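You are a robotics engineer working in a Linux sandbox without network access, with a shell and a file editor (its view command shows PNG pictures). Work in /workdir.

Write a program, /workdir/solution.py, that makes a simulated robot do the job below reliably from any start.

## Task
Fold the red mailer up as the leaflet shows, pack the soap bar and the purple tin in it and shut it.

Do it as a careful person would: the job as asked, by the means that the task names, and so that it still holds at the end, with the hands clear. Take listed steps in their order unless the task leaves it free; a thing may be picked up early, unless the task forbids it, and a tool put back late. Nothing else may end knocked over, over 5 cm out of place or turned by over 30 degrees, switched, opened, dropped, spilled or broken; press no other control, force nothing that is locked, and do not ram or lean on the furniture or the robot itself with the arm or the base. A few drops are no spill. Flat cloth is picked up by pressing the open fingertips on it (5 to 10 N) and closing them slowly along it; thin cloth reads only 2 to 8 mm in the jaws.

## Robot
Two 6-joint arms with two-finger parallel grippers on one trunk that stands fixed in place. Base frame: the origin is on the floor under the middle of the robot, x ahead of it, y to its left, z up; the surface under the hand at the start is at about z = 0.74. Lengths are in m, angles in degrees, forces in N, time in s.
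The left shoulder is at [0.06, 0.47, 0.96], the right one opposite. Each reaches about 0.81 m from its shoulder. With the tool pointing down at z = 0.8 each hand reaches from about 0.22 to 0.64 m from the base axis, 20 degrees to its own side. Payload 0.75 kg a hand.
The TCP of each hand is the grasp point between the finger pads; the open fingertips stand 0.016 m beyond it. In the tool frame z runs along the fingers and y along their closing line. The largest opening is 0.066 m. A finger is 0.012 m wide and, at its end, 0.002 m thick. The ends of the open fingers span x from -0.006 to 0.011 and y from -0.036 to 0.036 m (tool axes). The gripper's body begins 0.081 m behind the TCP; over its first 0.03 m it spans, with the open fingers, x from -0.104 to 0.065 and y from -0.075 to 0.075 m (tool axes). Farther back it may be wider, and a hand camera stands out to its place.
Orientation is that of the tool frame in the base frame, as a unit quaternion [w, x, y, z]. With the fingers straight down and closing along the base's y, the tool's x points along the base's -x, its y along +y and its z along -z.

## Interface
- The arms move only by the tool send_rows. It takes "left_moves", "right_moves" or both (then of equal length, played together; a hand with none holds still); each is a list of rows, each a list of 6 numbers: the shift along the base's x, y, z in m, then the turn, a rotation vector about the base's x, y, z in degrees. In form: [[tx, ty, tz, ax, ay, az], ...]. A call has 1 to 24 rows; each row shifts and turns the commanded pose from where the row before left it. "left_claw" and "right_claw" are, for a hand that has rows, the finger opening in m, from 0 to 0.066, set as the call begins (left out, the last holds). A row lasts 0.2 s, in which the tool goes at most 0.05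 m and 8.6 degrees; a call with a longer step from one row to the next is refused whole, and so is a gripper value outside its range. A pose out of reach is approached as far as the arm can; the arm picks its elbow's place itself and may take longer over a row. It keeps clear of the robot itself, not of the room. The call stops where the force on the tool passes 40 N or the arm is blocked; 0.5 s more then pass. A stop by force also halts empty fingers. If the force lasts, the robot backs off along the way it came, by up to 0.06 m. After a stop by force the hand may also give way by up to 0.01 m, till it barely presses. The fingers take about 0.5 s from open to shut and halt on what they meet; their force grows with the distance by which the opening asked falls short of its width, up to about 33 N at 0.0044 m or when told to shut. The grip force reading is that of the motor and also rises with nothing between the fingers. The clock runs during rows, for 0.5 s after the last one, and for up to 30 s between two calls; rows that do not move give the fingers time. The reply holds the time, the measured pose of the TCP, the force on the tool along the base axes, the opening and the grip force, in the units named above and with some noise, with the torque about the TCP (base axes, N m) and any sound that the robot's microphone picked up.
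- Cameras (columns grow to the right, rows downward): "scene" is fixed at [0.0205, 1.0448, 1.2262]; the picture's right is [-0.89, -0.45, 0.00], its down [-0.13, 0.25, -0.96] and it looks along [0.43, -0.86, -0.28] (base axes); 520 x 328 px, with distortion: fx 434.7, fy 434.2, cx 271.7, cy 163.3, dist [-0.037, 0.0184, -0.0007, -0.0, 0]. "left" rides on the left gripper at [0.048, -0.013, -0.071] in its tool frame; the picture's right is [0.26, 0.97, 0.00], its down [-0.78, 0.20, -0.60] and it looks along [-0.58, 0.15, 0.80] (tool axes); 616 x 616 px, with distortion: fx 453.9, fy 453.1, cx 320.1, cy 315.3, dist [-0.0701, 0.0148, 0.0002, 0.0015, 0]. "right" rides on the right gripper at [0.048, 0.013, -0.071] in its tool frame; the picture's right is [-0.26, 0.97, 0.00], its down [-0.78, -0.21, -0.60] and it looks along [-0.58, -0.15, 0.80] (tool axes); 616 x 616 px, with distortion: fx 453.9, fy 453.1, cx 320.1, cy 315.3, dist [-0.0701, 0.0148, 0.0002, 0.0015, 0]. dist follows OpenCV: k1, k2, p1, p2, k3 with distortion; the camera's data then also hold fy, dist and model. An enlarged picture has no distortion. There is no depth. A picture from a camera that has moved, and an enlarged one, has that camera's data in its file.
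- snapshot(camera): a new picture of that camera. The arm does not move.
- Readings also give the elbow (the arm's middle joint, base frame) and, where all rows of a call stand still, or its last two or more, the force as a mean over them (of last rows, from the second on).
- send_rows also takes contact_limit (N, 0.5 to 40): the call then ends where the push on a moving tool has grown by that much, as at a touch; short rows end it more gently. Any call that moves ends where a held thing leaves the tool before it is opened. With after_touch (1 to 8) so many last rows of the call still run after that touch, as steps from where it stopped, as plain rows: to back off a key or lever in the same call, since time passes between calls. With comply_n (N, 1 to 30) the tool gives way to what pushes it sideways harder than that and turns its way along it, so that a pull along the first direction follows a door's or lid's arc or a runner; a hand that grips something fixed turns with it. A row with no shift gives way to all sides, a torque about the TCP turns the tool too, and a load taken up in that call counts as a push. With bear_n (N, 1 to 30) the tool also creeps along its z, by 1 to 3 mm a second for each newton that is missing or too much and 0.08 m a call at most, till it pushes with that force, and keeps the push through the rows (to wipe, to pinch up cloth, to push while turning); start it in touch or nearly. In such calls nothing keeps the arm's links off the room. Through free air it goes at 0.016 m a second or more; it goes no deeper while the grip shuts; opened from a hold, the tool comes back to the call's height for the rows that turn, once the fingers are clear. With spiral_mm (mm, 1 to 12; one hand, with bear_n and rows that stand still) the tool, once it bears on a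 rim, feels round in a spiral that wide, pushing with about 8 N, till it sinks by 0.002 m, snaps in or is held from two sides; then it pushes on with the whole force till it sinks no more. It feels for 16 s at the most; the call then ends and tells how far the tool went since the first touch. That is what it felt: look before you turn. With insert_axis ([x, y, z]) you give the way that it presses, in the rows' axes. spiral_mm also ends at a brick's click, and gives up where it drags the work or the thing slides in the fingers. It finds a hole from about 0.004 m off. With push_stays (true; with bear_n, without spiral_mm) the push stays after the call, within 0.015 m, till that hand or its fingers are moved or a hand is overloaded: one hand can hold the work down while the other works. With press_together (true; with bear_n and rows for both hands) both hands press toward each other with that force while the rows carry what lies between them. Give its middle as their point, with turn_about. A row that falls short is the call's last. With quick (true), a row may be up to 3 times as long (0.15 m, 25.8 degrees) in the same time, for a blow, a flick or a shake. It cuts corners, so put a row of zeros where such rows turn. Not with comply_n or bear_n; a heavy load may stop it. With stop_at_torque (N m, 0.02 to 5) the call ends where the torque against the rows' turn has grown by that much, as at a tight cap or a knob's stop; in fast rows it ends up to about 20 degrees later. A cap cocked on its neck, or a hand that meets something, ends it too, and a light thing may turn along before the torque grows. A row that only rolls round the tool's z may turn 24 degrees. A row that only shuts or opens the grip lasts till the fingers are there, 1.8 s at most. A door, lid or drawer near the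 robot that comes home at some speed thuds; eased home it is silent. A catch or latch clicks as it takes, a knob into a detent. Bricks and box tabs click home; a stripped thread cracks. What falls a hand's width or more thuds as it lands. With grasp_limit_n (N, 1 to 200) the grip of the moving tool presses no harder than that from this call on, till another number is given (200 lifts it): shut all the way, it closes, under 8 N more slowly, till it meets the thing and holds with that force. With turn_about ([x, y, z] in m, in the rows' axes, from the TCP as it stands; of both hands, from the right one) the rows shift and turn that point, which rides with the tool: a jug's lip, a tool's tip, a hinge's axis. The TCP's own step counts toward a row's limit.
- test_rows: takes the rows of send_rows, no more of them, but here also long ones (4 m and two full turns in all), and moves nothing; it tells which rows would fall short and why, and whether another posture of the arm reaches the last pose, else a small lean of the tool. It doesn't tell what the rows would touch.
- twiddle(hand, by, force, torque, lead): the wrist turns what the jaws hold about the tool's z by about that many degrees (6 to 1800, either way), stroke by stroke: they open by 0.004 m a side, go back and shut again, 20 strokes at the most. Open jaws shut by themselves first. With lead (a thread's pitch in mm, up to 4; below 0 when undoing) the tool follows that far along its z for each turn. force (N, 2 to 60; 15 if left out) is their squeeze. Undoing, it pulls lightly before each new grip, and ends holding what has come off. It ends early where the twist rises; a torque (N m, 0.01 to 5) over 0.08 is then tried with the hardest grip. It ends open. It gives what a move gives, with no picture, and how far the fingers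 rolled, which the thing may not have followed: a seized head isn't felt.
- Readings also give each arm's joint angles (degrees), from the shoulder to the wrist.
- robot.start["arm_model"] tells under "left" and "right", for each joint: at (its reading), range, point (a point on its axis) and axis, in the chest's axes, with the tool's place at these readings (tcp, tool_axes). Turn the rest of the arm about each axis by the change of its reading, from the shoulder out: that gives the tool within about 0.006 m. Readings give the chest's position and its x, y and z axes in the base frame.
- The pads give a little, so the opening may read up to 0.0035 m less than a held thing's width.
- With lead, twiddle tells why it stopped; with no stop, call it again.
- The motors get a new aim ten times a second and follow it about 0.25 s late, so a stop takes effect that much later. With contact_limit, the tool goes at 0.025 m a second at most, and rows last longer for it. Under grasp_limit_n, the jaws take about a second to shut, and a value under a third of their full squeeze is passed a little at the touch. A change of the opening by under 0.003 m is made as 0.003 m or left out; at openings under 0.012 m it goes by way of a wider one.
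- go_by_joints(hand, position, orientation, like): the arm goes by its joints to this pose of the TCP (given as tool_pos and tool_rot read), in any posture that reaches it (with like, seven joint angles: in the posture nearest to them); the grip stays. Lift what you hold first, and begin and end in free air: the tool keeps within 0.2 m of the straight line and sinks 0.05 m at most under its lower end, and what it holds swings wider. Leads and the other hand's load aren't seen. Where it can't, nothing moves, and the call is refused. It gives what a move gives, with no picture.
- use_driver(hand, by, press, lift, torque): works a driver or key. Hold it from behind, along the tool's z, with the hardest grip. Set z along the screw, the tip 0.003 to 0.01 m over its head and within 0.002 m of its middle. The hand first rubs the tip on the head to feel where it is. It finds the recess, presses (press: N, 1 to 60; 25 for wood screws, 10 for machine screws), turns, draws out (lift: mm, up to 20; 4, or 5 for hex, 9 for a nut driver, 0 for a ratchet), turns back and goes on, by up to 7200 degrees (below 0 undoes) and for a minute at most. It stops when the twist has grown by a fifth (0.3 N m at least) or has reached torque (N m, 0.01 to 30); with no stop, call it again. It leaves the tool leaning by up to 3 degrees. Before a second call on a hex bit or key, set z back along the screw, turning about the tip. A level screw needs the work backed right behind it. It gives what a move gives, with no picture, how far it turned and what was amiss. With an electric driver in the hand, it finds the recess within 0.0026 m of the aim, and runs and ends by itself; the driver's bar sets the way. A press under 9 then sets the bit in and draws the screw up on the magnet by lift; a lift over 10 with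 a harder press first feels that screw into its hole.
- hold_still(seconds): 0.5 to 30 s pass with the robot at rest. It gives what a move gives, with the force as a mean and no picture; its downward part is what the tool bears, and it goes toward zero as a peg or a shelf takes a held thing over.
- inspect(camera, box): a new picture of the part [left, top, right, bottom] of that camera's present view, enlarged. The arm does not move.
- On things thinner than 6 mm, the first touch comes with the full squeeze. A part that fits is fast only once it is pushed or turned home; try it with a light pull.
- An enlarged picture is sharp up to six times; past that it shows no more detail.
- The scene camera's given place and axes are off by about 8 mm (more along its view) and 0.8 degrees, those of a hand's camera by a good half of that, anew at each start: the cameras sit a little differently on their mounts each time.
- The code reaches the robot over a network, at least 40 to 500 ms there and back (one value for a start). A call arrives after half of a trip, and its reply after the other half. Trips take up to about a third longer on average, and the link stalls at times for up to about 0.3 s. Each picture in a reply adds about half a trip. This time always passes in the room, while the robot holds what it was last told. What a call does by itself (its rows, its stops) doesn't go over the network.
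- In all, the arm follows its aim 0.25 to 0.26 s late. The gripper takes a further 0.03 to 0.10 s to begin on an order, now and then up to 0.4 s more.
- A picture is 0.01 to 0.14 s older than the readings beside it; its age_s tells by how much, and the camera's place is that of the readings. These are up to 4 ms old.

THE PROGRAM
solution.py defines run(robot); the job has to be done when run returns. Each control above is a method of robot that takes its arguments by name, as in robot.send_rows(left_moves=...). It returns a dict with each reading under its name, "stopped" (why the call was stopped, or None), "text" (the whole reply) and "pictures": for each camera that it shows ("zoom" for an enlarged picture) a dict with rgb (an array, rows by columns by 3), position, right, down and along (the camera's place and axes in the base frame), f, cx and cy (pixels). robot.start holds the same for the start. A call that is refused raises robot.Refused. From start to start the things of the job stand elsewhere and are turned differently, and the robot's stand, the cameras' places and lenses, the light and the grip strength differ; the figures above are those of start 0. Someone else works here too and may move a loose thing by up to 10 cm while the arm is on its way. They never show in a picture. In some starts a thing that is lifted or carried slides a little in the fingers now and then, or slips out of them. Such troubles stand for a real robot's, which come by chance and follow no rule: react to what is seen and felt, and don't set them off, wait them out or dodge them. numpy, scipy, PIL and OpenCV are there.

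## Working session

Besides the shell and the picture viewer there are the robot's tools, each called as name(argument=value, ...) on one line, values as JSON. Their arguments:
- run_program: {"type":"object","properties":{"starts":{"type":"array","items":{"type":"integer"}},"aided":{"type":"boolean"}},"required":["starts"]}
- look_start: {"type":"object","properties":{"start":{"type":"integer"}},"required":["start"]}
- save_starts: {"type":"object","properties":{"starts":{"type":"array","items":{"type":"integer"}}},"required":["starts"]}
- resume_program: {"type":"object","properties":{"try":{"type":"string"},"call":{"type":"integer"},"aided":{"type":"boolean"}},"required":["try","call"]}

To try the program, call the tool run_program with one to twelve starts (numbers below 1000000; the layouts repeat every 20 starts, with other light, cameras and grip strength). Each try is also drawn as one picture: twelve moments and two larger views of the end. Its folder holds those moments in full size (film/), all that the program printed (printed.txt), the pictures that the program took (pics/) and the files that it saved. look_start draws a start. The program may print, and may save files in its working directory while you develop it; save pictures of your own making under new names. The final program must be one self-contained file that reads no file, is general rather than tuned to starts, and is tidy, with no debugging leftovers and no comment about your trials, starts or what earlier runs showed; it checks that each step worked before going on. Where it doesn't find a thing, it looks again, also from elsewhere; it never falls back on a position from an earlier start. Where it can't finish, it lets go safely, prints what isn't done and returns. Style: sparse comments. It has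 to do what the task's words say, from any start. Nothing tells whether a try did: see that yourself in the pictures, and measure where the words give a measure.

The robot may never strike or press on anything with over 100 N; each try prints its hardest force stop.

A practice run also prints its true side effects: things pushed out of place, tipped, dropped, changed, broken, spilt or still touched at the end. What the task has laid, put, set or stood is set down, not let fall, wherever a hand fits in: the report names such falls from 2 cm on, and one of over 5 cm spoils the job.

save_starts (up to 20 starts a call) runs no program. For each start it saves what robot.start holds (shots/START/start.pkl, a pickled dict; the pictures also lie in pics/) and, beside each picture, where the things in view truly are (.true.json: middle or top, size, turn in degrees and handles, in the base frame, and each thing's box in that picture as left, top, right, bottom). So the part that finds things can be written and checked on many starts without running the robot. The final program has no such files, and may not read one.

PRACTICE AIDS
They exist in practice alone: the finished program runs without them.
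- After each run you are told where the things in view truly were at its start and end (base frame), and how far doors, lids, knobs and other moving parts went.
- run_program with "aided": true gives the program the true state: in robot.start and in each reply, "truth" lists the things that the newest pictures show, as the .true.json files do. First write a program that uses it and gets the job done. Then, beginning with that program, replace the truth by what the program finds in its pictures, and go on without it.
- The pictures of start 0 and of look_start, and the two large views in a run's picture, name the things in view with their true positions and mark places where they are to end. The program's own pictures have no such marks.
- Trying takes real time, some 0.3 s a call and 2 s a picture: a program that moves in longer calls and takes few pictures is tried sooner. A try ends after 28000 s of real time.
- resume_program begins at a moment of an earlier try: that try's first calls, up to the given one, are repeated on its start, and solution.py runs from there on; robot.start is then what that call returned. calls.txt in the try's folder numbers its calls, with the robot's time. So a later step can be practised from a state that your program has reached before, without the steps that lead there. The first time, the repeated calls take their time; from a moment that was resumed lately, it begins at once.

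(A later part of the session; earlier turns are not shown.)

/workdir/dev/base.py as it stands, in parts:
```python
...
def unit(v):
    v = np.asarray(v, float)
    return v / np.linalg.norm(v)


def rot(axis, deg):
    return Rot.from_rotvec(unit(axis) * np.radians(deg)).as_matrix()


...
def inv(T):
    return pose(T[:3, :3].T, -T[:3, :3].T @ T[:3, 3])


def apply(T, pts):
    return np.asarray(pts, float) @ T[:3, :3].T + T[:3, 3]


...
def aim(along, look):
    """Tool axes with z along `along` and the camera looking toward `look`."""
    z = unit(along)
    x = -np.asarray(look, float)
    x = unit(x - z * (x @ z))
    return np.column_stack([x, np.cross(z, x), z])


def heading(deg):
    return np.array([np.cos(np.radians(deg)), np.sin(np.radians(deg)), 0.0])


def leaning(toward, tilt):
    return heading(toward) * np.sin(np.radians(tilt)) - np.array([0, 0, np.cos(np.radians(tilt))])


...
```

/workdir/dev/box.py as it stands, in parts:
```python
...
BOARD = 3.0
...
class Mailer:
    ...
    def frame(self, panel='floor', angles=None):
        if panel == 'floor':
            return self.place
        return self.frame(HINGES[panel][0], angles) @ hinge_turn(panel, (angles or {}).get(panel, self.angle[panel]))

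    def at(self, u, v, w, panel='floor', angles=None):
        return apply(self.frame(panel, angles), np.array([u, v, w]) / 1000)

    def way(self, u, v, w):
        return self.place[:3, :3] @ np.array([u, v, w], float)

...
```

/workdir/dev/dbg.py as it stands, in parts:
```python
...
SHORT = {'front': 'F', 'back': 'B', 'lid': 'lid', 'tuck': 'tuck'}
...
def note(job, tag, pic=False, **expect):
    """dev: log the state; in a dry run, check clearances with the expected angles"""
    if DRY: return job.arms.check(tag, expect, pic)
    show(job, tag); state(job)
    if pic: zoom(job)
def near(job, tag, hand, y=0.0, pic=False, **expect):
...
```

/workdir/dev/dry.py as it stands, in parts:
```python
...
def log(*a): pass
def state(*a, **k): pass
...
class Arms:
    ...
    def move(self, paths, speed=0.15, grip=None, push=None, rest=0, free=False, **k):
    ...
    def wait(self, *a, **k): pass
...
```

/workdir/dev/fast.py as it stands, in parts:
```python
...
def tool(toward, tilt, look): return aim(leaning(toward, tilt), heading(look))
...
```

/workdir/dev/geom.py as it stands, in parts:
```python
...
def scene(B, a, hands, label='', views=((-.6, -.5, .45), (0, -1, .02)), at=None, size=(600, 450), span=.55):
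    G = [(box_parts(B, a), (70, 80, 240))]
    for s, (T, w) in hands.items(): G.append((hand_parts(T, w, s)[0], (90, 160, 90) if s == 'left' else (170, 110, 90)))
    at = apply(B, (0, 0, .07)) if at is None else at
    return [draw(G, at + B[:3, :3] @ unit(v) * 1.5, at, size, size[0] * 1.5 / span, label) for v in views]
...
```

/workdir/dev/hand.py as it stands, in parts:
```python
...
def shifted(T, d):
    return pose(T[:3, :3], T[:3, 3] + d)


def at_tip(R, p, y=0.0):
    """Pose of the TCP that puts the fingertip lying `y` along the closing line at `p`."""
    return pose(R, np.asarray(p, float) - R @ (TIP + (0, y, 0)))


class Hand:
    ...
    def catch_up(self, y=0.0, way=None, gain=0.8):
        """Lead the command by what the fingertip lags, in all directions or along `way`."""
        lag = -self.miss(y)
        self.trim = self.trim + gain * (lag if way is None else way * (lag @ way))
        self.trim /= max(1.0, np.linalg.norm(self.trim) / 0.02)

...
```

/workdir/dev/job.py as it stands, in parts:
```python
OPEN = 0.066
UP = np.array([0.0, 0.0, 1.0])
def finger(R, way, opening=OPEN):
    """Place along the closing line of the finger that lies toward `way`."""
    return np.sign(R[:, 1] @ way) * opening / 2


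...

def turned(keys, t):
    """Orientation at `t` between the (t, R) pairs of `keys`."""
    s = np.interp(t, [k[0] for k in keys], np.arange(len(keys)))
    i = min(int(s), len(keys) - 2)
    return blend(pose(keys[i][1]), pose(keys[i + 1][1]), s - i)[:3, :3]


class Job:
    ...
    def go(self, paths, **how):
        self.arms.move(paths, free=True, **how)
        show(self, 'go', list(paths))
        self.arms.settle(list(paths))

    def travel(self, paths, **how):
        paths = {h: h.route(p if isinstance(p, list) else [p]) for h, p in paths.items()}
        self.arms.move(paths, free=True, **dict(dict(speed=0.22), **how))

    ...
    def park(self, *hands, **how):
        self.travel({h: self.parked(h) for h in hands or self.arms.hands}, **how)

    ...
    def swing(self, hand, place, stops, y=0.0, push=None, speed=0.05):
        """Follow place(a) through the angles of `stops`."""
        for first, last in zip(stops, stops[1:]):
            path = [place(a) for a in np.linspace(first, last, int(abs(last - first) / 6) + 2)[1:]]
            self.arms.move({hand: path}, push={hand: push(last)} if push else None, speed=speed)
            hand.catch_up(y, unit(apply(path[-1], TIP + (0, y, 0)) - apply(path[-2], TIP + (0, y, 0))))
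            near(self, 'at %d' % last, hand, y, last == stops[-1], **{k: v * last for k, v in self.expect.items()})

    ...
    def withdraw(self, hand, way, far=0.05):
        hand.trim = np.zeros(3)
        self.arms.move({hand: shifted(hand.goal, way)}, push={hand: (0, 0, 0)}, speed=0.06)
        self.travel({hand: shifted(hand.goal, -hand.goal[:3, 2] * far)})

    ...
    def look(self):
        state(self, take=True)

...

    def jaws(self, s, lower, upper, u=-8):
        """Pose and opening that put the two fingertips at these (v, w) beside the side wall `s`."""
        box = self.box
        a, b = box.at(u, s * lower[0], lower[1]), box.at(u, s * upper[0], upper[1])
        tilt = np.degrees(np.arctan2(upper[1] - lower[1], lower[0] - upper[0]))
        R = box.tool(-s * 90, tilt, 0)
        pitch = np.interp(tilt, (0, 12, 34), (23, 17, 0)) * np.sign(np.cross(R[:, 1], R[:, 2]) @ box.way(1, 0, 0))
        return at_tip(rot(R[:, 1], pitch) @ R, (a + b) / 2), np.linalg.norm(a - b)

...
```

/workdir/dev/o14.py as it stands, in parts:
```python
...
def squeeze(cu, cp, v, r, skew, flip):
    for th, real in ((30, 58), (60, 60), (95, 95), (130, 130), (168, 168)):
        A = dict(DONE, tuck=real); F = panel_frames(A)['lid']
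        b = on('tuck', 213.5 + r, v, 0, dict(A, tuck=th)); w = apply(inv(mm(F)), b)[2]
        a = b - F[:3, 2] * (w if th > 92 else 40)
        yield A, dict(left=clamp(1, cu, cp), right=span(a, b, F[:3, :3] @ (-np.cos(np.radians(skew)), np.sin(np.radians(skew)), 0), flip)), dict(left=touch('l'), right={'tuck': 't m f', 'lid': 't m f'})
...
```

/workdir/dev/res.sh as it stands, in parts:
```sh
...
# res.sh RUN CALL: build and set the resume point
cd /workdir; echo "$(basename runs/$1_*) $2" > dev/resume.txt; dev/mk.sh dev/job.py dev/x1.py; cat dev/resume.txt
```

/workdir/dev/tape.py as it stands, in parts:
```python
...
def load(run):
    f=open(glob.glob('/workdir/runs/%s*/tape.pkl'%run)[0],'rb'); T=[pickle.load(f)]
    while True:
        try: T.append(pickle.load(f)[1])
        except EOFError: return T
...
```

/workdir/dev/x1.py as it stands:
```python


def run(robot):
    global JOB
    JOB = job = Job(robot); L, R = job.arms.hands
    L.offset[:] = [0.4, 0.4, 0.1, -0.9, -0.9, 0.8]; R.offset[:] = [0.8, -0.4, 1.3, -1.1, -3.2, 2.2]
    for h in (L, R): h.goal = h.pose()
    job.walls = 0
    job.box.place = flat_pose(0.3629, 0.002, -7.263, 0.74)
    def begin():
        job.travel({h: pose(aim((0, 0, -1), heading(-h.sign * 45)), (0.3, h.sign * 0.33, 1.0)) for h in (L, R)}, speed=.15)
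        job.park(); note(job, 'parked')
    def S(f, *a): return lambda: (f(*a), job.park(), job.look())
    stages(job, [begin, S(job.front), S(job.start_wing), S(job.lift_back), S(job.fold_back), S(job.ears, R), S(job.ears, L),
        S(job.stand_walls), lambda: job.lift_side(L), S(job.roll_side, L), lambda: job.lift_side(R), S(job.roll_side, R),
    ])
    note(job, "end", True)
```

```bash
cd /workdir && python3 - <<'E'
s=open('dev/job.py').read()
s=s.replace("def jaws(self, s, lower, upper, u=-8):","def jaws(self, s, lower, upper, u=-1):").replace("(0, 12, 34), (23, 17, 0))","(0, 12, 34), (22, 17, 0))")
s=s.replace("""def turned(keys, t):""","""def astride(a, b, along, look):
    \"\"\"Pose and opening that put the fingertips at `a` and `b`, pointing about `along`.\"\"\"
    y = unit(b - a)
    z = unit(along - y * (along @ y))
    x = np.cross(y, z)
    return at_tip(aim(z, x * np.sign(x @ look)), (a + b) / 2), np.linalg.norm(b - a)


def turned(keys, t):""")
s=s.rstrip('\n')+'''

    def pack(self, hand, item):
        box, arms, s = self.box, self.arms, hand.sign
        centre, length = item
        out = unit((centre - hand.chain.point[0]) * (1, 1, 0))
        length = length * np.sign(length @ out)
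        R = aim(length * np.tan(np.radians(14)) - UP, -length)
        for lean in range(0, 40, 3):
            grasp = at_tip(rot(length, lean * np.sign(np.cross(length, -UP) @ out)) @ R, centre - UP * 0.002)
            if np.linalg.norm(grasp[:3, 3] - 0.205 * grasp[:3, 2] - hand.chain.point[0]) < 0.56:
                break
        log('lean', lean)
        self.travel({hand: shifted(grasp, -grasp[:3, 2] * 0.05)}, grip={hand: OPEN})
        self.go({hand: grasp})
        note(self, 'astride', True)
        arms.move({}, grip={hand: 0}, rest=5, grasp_limit_n=14)
        note(self, 'held')
        down = at_tip(box.tool(0, 14, 180), box.at(8, s * 28, BOARD + 7))
        self.travel({hand: [shifted(grasp, -grasp[:3, 2] * 0.1), shifted(down, box.way(-0.02, s * 0.12, 0.1)), shifted(down, box.way(-0.016, 0, 0.07))]}, speed=0.15)
        self.go({hand: shifted(down, box.way(-0.012, 0, 0.04))})
        self.go({hand: shifted(down, UP * 0.006)}, speed=0.06)
        note(self, 'low', True)
        arms.move({hand: down}, push={hand: -UP * 5}, speed=0.03, rest=1)
        note(self, 'down')
        arms.move({}, grip={hand: 0.05}, push={hand: (0, 0, 0)}, rest=3, grasp_limit_n=200)
        self.travel({hand: shifted(down, box.way(-0.02, 0, 0.09))})
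        note(self, 'off', True)

    def clamp(self, hand):
        """Hold the box by a finished side wall."""
        spot = at_tip(self.box.tool(0, 18, 180), self.box.at(-27, hand.sign * 85, 44))
        self.travel({hand: shifted(spot, -spot[:3, 2] * 0.06)}, grip={hand: 0.03})
        self.go({hand: spot})
        self.arms.move({}, grip={hand: 0}, rest=3)
        note(self, 'clamp')

    def unclamp(self, hand):
        self.arms.move({}, grip={hand: 0.026}, rest=2)
        self.travel({hand: shifted(hand.goal, -hand.goal[:3, 2] * 0.06)})

    def crease_tuck(self, hand):
        box, arms, s = self.box, self.arms, hand.sign

        def place(a):
            angles = {'tuck': a, 'lid': -a / 15}
            axes = box.frame('tuck', angles)[:3, :3]
            return at_tip(axes @ aim(heading(-s * 106), (-1, 0, 0)), box.at(242, s * 54, BOARD / 2, 'tuck', angles))
        start = place(0)
        self.travel({hand: shifted(start, -start[:3, 2] * 0.06)}, grip={hand: OPEN})
        self.go({hand: start})
        note(self, 'astride', True)
        arms.move({}, grip={hand: 0}, rest=3)
        self.expect = {'tuck': 1}
        self.swing(hand, place, (0, 35, 70, 105))
        arms.wait(8)
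        state(self)
        hand.trim = np.zeros(3)
        arms.move({hand: [place(a) for a in (90, 75, 62)]})
        note(self, 'back', tuck=62)
        arms.move({}, grip={hand: 0.025}, rest=2)
        self.travel({hand: shifted(hand.goal, -hand.goal[:3, 2] * 0.05)})
        note(self, 'off', True)

    def overfold(self, hand, flap, spot, along, look, stops):
        """One finger sweeps a flap of the lid over; past square the other one backs the lid, and they squeeze."""
        box, arms = self.box, self.arms
        lid = box.frame('lid')

        def place(a):
            front = box.at(*spot, 0, flap, {flap: a})
            depth = apply(inv(lid), front)[2] if a > 92 else 0.038
            return astride(front - lid[:3, 2] * depth, front, lid[:3, :3] @ along, lid[:3, :3] @ look)
        start, opening = place(stops[0])
        self.travel({hand: shifted(start, -start[:3, 2] * 0.07)}, grip={hand: opening})
        self.go({hand: start})
        note(self, 'behind', True)
        for first, last in zip(stops, stops[1:]):
            arms.move({hand: [place(a)[0] for a in np.linspace(first, last, 4)[1:]]}, grip={hand: place(last)[1]}, speed=0.04)
            hand.catch_up(gain=0.6)
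            near(self, 'at %d' % last, hand, 0, last in (90, stops[-1]), **{SHORT[flap]: last})
        arms.wait(10)
        state(self)
        hand.trim = np.zeros(3)
        for a in (135, 110, 80):
            arms.move({hand: place(a)[0]}, grip={hand: place(a)[1]})
            near(self, 'back %d' % a, hand, 0, False, **{SHORT[flap]: max(a, 95)})
        self.travel({hand: shifted(hand.goal, -hand.goal[:3, 2] * 0.06)})
        note(self, 'off', True)

    def fold_tuck(self, hand):
        self.overfold(hand, 'tuck', (251, hand.sign * 22), heading(180 + hand.sign * 22), (0, hand.sign, 0), (30, 60, 75, 90, 110, 130, 150, 170))

    def fold_wing(self, hand):
        self.overfold(hand, hand.side + ' wing', (172, hand.sign * 113), heading(-hand.sign * 102), (1, 0, 0), (-35, 15, 40, 65, 90, 110, 130, 145, 156))

    def shut(self):
        box, arms, hand = self.box, self.arms, self.right
        stop = at_tip(box.tool(-66, 46, 24), box.at(-64, 32, 24))
        self.travel({self.left: shifted(stop, box.way(-0.02, 0.06, 0.06))}, grip={self.left: 0})
        self.go({self.left: [shifted(stop, box.way(-0.012, 0, 0)), stop]})

        def place(a, tuck=None):
            behind = box.at(np.interp(a, (0, 50), (197, 191)), -4, -1, 'lid', {'lid': a})
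            ahead = behind + box.way(-OPEN, 0, 0) if tuck is None else box.at(238, -4, -1, 'tuck', {'lid': a, 'tuck': tuck})
            return astride(behind, ahead, box.way(*leaning(90, 12)), box.way(0, -1, 0))
        start = place(-16)[0]
        self.travel({hand: shifted(start, UP * 0.04)}, grip={hand: OPEN})
        self.go({hand: start})
        note(self, 'behind', True)
        y = finger(start[:3, :3], box.way(1, 0, 0))
        self.expect = {'lid': 1}
        self.swing(hand, lambda a: place(a)[0], (-16, 15, 32, 48), y)
        for a, tuck in ((51, 80), (53, 110), (63, 110), (74, 110)):
            goal, opening = place(a, tuck)
            arms.move({hand: goal}, grip={hand: opening}, speed=0.04, rest=1)
            hand.catch_up(gain=0.6)
            near(self, 'guide %d' % a, hand, 0, True, lid=a, tuck=max(tuck, 100))
        self.travel({self.left: shifted(stop, box.way(-0.02, 0.06, 0.06))})
        self.park(self.left)
        arms.move({hand: place(76)[0]}, grip={hand: OPEN}, speed=0.06)
        near(self, 'open', hand, y, True, lid=76)
        arms.move({hand: [place(85)[0], place(93)[0]]}, push={hand: -UP * 8}, speed=0.03)
        near(self, 'shut', hand, y, True, lid=92, tuck=90)
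        arms.wait(12)
        state(self)
        self.withdraw(hand, UP * 0.03)
        note(self, 'off', True)
'''
open('dev/job.py','w').write(s)
s=open('dev/x1.py').read()
s=s.replace("S(job.roll_side, R),\n","""S(job.roll_side, R),
        S(job.pack, L, (np.array([0.655, 0.265, 0.749]), heading(-63))), S(job.pack, R, (np.array([0.62, -0.215, 0.749]), heading(115))),
        lambda: (job.clamp(L), job.look(), job.crease_tuck(R), job.look()), lambda: (job.fold_tuck(R), job.look()), S(lambda: (job.fold_wing(R), job.unclamp(L))),
        S(lambda: (job.clamp(R), job.look(), job.fold_wing(L), job.unclamp(R))), S(job.shut),
""")
open('dev/x1.py','w').write(s)
E
python3 - <<'E'
import json,glob
for f in glob.glob('/workdir/shots/1/pics/*scene.true.json')+glob.glob('/workdir/shots/1/*scene.true.json'):
    d=json.load(open(f)); d=d if isinstance(d,list) else d.get('things',d)
    for t in d:
        if 'mailer' not in t['name']: print(t)
E
python3 dev/dry.py dev/job.py dev/x1.py 12 2>&1 | cut -c1-190
```

```text
{'name': 'soap bar', 'centre': [0.655, 0.265, 0.749], 'size': [0.07, 0.042, 0.018], 'yaw': -63.0, 'tilt': 0, 'foot_top_z': [0.74, 0.758], 'box': [292, 172, 322, 186]}
{'name': 'purple tin', 'centre': [0.62, -0.215, 0.749], 'size': [0.07, 0.042, 0.018], 'yaw': 115.0, 'tilt': 0, 'foot_top_z': [0.74, 0.758], 'box': [400, 244, 448, 273]}
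astride          r box 25 f+1-rT@0.0 | q [18, 57, 56, 2, 48, 133]
held              | q
low              l box 12 cam-lid@1.0 | q [59, 45, 78, -15, 49, -119]
down             l box 11 cam-lid@1.0 | q [59, 46, 78, -15, 48, -119]
off              l box 3 f-1-lI@0.1 | q [61, 35, 79, -13, 58, -120]
astride           | q [30, 56, 59, -21, 49, -71]
held              | q
low              r box 4 block-tuck@0.3 | q [61, 47, 74, -16, 54, -103]
down             r box 11 cam-lid@1.0 | q [61, 48, 74, -16, 54, -103]
off              r box 3 f+1-rI@0.1 | q [63, 38, 74, -15, 64, -104]
clamp            l box -5 f-1-lO@1.0; r box 23 cam-tuck@0.1 | q
astride          l box -5 f-1-lO@0.0 | q [31, 27, 109, 106, 53, 48]
at 35            l box -5 f-1-lO@0.1; r box -6 f-1-tuck@1.0 | q [35, 24, 117, 125, 49, 2]
at 70            l box -5 f-1-lO@0.2; r box -6 f-1-tuck@1.0 | q [38, 27, 122, 143, 57, -45]
at 105           l box -5 f-1-lO@0.2; r box -6 f-1-tuck@0.2 | q [39, 35, 122, 151, 71, -83]
back             l box -5 f-1-lO@0.1; r box -7 f-1-tuck@0.7 | q [38, 26, 122, 140, 54, -35]
off              l box -5 f-1-lO@0.2; r box 5 f-1-tuck@0.4 | q [33, 20, 131, 136, 58, -35]
behind           l box -5 f-1-lO@0.0; r box 16 f-1-tuck@1.0 | q [44, 34, 64, 18, 68, 137]
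at 60            l box -5 f-1-lO@0.5; r box -4 f-1-tuck@1.0 | q [45, 33, 69, 18, 64, 137]
at 75            l box -5 f-1-lO@1.0; r box -3 f-1-tuck@1.0 | q [46, 33, 71, 18, 62, 137]
at 90            l box -5 f-1-lO@1.0; r box -3 f-1-tuck@1.0 | q [46, 33, 72, 19, 60, 137]
at 110           l box -5 f-1-lO@1.0; r box -3 f-1-tuck@1.0 | q [46, 34, 73, 19, 59, 136]
at 130           l box -5 f-1-lO@1.0; r box -2 f-1-tuck@1.0 | q [46, 35, 74, 19, 57, 135]
at 150           l box -5 f-1-lO@1.0; r box -1 f-1-tuck@1.0 | q [45, 36, 74, 20, 56, 134]
at 170           l box -5 f-1-lO@1.0; r box -1 f-1-tuck@1.0 | q [45, 37, 73, 20, 56, 134]
back 135         l box -5 f-1-lO@1.0; r box -2 f-1-tuck@1.0 | q [46, 35, 74, 19, 57, 135]
back 110         l box -5 f-1-lO@1.0; r box -3 f-1-tuck@1.0 | q [46, 34, 73, 19, 59, 136]
back 80          l box -5 f-1-lO@0.5; r box 0 f+1-lid@0.5 | q [46, 33, 71, 18, 62, 137]
off              l box -5 f-1-lO@0.2; r box 18 f+1-tuck@0.2 | q [44, 27, 70, 18, 69, 137]
behind           l box -5 f-1-lO@0.0; r box 8 f+1-rW@1.0 | q [22, 39, 109, 108, 65, -144]
at 15            l box -5 f-1-lO@0.3; r box -5 f+1-rW@1.0 | q [23, 36, 116, 111, 66, -149]
at 40            l box -5 f-1-lO@0.5; r box -3 f+1-rW@1.0 | q [25, 35, 118, 113, 65, -150]
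at 65            l box -5 f-1-lO@0.5; r box -3 f+1-rW@0.5 | q [27, 34, 118, 116, 64, -151]
at 90            l box -5 f-1-lO@0.5; r box -2 f+1-rW@0.5 | q [30, 35, 117, 117, 63, -151]
at 110           l box -5 f-1-lO@1.0; r box -2 f+1-rW@1.0 | q [31, 36, 115, 118, 62, -150]
at 130           l box -5 f-1-lO@1.0; r box -1 f+1-rW@1.0 | q [32, 37, 113, 119, 61, -149]
at 145           l box -5 f-1-lO@1.0; r box -1 f+1-rW@1.0 | q [33, 37, 111, 119, 60, -148]
at 156           l box -5 f-1-lO@1.0; r box -1 f+1-rW@1.0 | q [33, 38, 110, 119, 60, -147]
back 135         l box -5 f-1-lO@1.0; r box -1 f+1-rW@1.0 | q [32, 37, 112, 119, 60, -149]
back 110         l box -5 f-1-lO@1.0; r box -2 f+1-rW@1.0 | q [31, 36, 115, 118, 62, -150]
back 80          l box -5 f-1-lO@0.5; r box 1 f-1-lid@0.5 | q [29, 35, 118, 117, 63, -151]
off              l box -5 f-1-lO@0.2; r box 19 f-1-rW@0.2 | q [20, 30, 125, 110, 68, -152]
clamp            l box 8 f-1-lO@0.0; r box -5 f+1-rO@1.0; r plat 18 block-p@1.0 | q
behind           l box 8 f-1-lW@1.0; r box -5 f+1-rO@0.1; r plat 18 block-p@0.1 | q [20, 49, 86, 90, 73, -129]
at 15            l box -5 f-1-lW@1.0; r box -5 f+1-rO@0.3; r plat 18 block-p@0.3 | q [21, 44, 95, 91, 73, -134]
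at 40            l box -3 f-1-lW@1.0; r box -5 f+1-rO@0.5; r plat 18 block-p@0.5 | q [22, 43, 98, 93, 72, -136]
at 65            l box -3 f-1-lW@0.5; r box -5 f+1-rO@0.5; r plat 18 block-p@0.5 | q [24, 42, 100, 95, 71, -137]
at 90            l box -2 f-1-lW@0.5; r box -5 f+1-rO@0.5; r plat 18 block-p@0.5 | q [26, 42, 100, 96, 70, -137]
at 110           l box -2 f-1-lW@1.0; r box -5 f+1-rO@1.0; r plat 18 block-p@1.0 | q [27, 43, 99, 97, 69, -136]
at 130           l box -1 f-1-lW@1.0; r box -5 f+1-rO@1.0; r plat 18 block-p@1.0 | q [29, 43, 97, 98, 68, -135]
at 145           l box -1 f-1-lW@1.0; r box -5 f+1-rO@1.0; r plat 18 block-p@1.0 | q [29, 44, 95, 98, 67, -135]
at 156           l box -1 f-1-lW@1.0; r box -5 f+1-rO@1.0; r plat 18 block-p@1.0 | q [29, 45, 94, 98, 67, -134]
back 135         l box -1 f-1-lW@1.0; r box -5 f+1-rO@1.0; r plat 18 block-p@1.0 | q [29, 44, 96, 98, 68, -135]
back 110         l box -2 f-1-lW@1.0; r box -5 f+1-rO@1.0; r plat 18 block-p@1.0 | q [27, 43, 99, 97, 69, -136]
back 80          l box 1 f+1-lid@0.5; r box -5 f+1-rO@0.5; r plat 18 block-p@0.5 | q [25, 42, 100, 96, 70, -137]
off              l box 19 f+1-lW@0.2; r box -5 f+1-rO@0.2; r plat 18 block-p@0.2 | q [17, 38, 104, 90, 75, -137]
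behind           l box -7 f-1-F@0.6; r box -6 f-1-tuck@1.0; r plat 18 block-p@0.0 | q [50, 43, 56, 7, 70, 145]
at 15            l box -7 f-1-F@0.2; r box -1 f-1-tuck@0.2 | q [54, 37, 66, 6, 66, 149]
at 32            l box -7 f-1-F@0.5; r box 0 f+1-lid@1.0 | q [56, 35, 72, 6, 62, 151]
at 48            l box -7 f-1-F@0.5; r box -0 f+1-lid@1.0 | q [58, 35, 75, 6, 59, 153]
guide 51         l box -7 f-1-F@1.0; r box -0 f+1-lid@1.0 | q [56, 36, 73, 7, 60, 151]
guide 53         l box -7 f-1-F@0.2; r box -2 f+1-lid@0.2 | q [63, 33, 83, -16, 47, 167]
guide 63         l box -7 f-1-F@0.5; r box -1 f-1-tuck@0.5; r lim 0 q6-@0.5; hands 16 rail-cam@1.0; r MISS -137 -@1.0 | q [68, 33, 89, -34, 41, 175]
guide 74         l box -7 f-1-F@0.5; r box -1 f-1-tuck@0.5; r MISS -411 -@1.0; r lim 0 q6-@0.5; hands 2 rail-cam@1.0 | q [72, 35, 95, -57, 40, 175]
open             l box -2 f-1-F@0.0; r box -1 f+1-lid@1.0; r MISS -411 -@0.0; r lim 0 q6-@0.0; hands 6 rail-cam@0.0 | q [60, 36, 81, 6, 53, 154]
shut             r box -2 f+1-lid@1.0 | q [61, 38, 82, 6, 49, 155]
off              r box 8 f+1-lid@0.1 | q [60, 29, 80, 5, 59, 155]
end               | q [32, 0, 116, 10, 59, -63] [32, 0, 116, 10, 59, -63]
```

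```bash
cd /workdir; ls dev; wc -l dev/*.py
```

```text
base.py
box.py
cam.py
dbg.py
dry.py
exp1.py
exp2.py
exp3.py
exp4.py
exp5.py
exp6.py
exp7.py
fast.py
g1.py
geo1.py
geom.py
hand.py
jfit.py
job.py
job_breaktop.py
jrec.py
last.sh
lg.sh
mk.sh
mont.py
o1.py
o10.py
o11.py
o12.py
o13.py
o14.py
o15.py
o2.py
o3.py
o4.py
o5.py
o6.py
o7.py
o8.py
o9.py
rec.py
res.sh
resume.txt
t1.py
t2.py
t3.py
t4.py
t5.py
t6.py
t7.py
tape.py
true_poses.npy
x1.py
x2.py
xhead.py
   115 dev/base.py
    35 dev/box.py
    36 dev/cam.py
    84 dev/dbg.py
    65 dev/dry.py
    32 dev/exp1.py
    23 dev/exp2.py
    28 dev/exp3.py
    29 dev/exp4.py
    23 dev/exp5.py
    15 dev/exp6.py
    43 dev/exp7.py
   119 dev/fast.py
    10 dev/g1.py
    28 dev/geo1.py
   123 dev/geom.py
   208 dev/hand.py
    28 dev/jfit.py
   506 dev/job.py
   365 dev/job_breaktop.py
    32 dev/jrec.py
    18 dev/mont.py
    19 dev/o1.py
    16 dev/o10.py
    13 dev/o11.py
    15 dev/o12.py
    27 dev/o13.py
    21 dev/o14.py
    19 dev/o15.py
    12 dev/o2.py
    16 dev/o3.py
    21 dev/o4.py
    16 dev/o5.py
    17 dev/o6.py
    15 dev/o7.py
    17 dev/o8.py
    22 dev/o9.py
    32 dev/rec.py
    13 dev/t1.py
    72 dev/t2.py
    35 dev/t3.py
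    10 dev/t4.py
    35 dev/t5.py
    14 dev/t6.py
    13 dev/t7.py
    19 dev/tape.py
    20 dev/x1.py
    37 dev/x2.py
    18 dev/xhead.py
  2549 total
```

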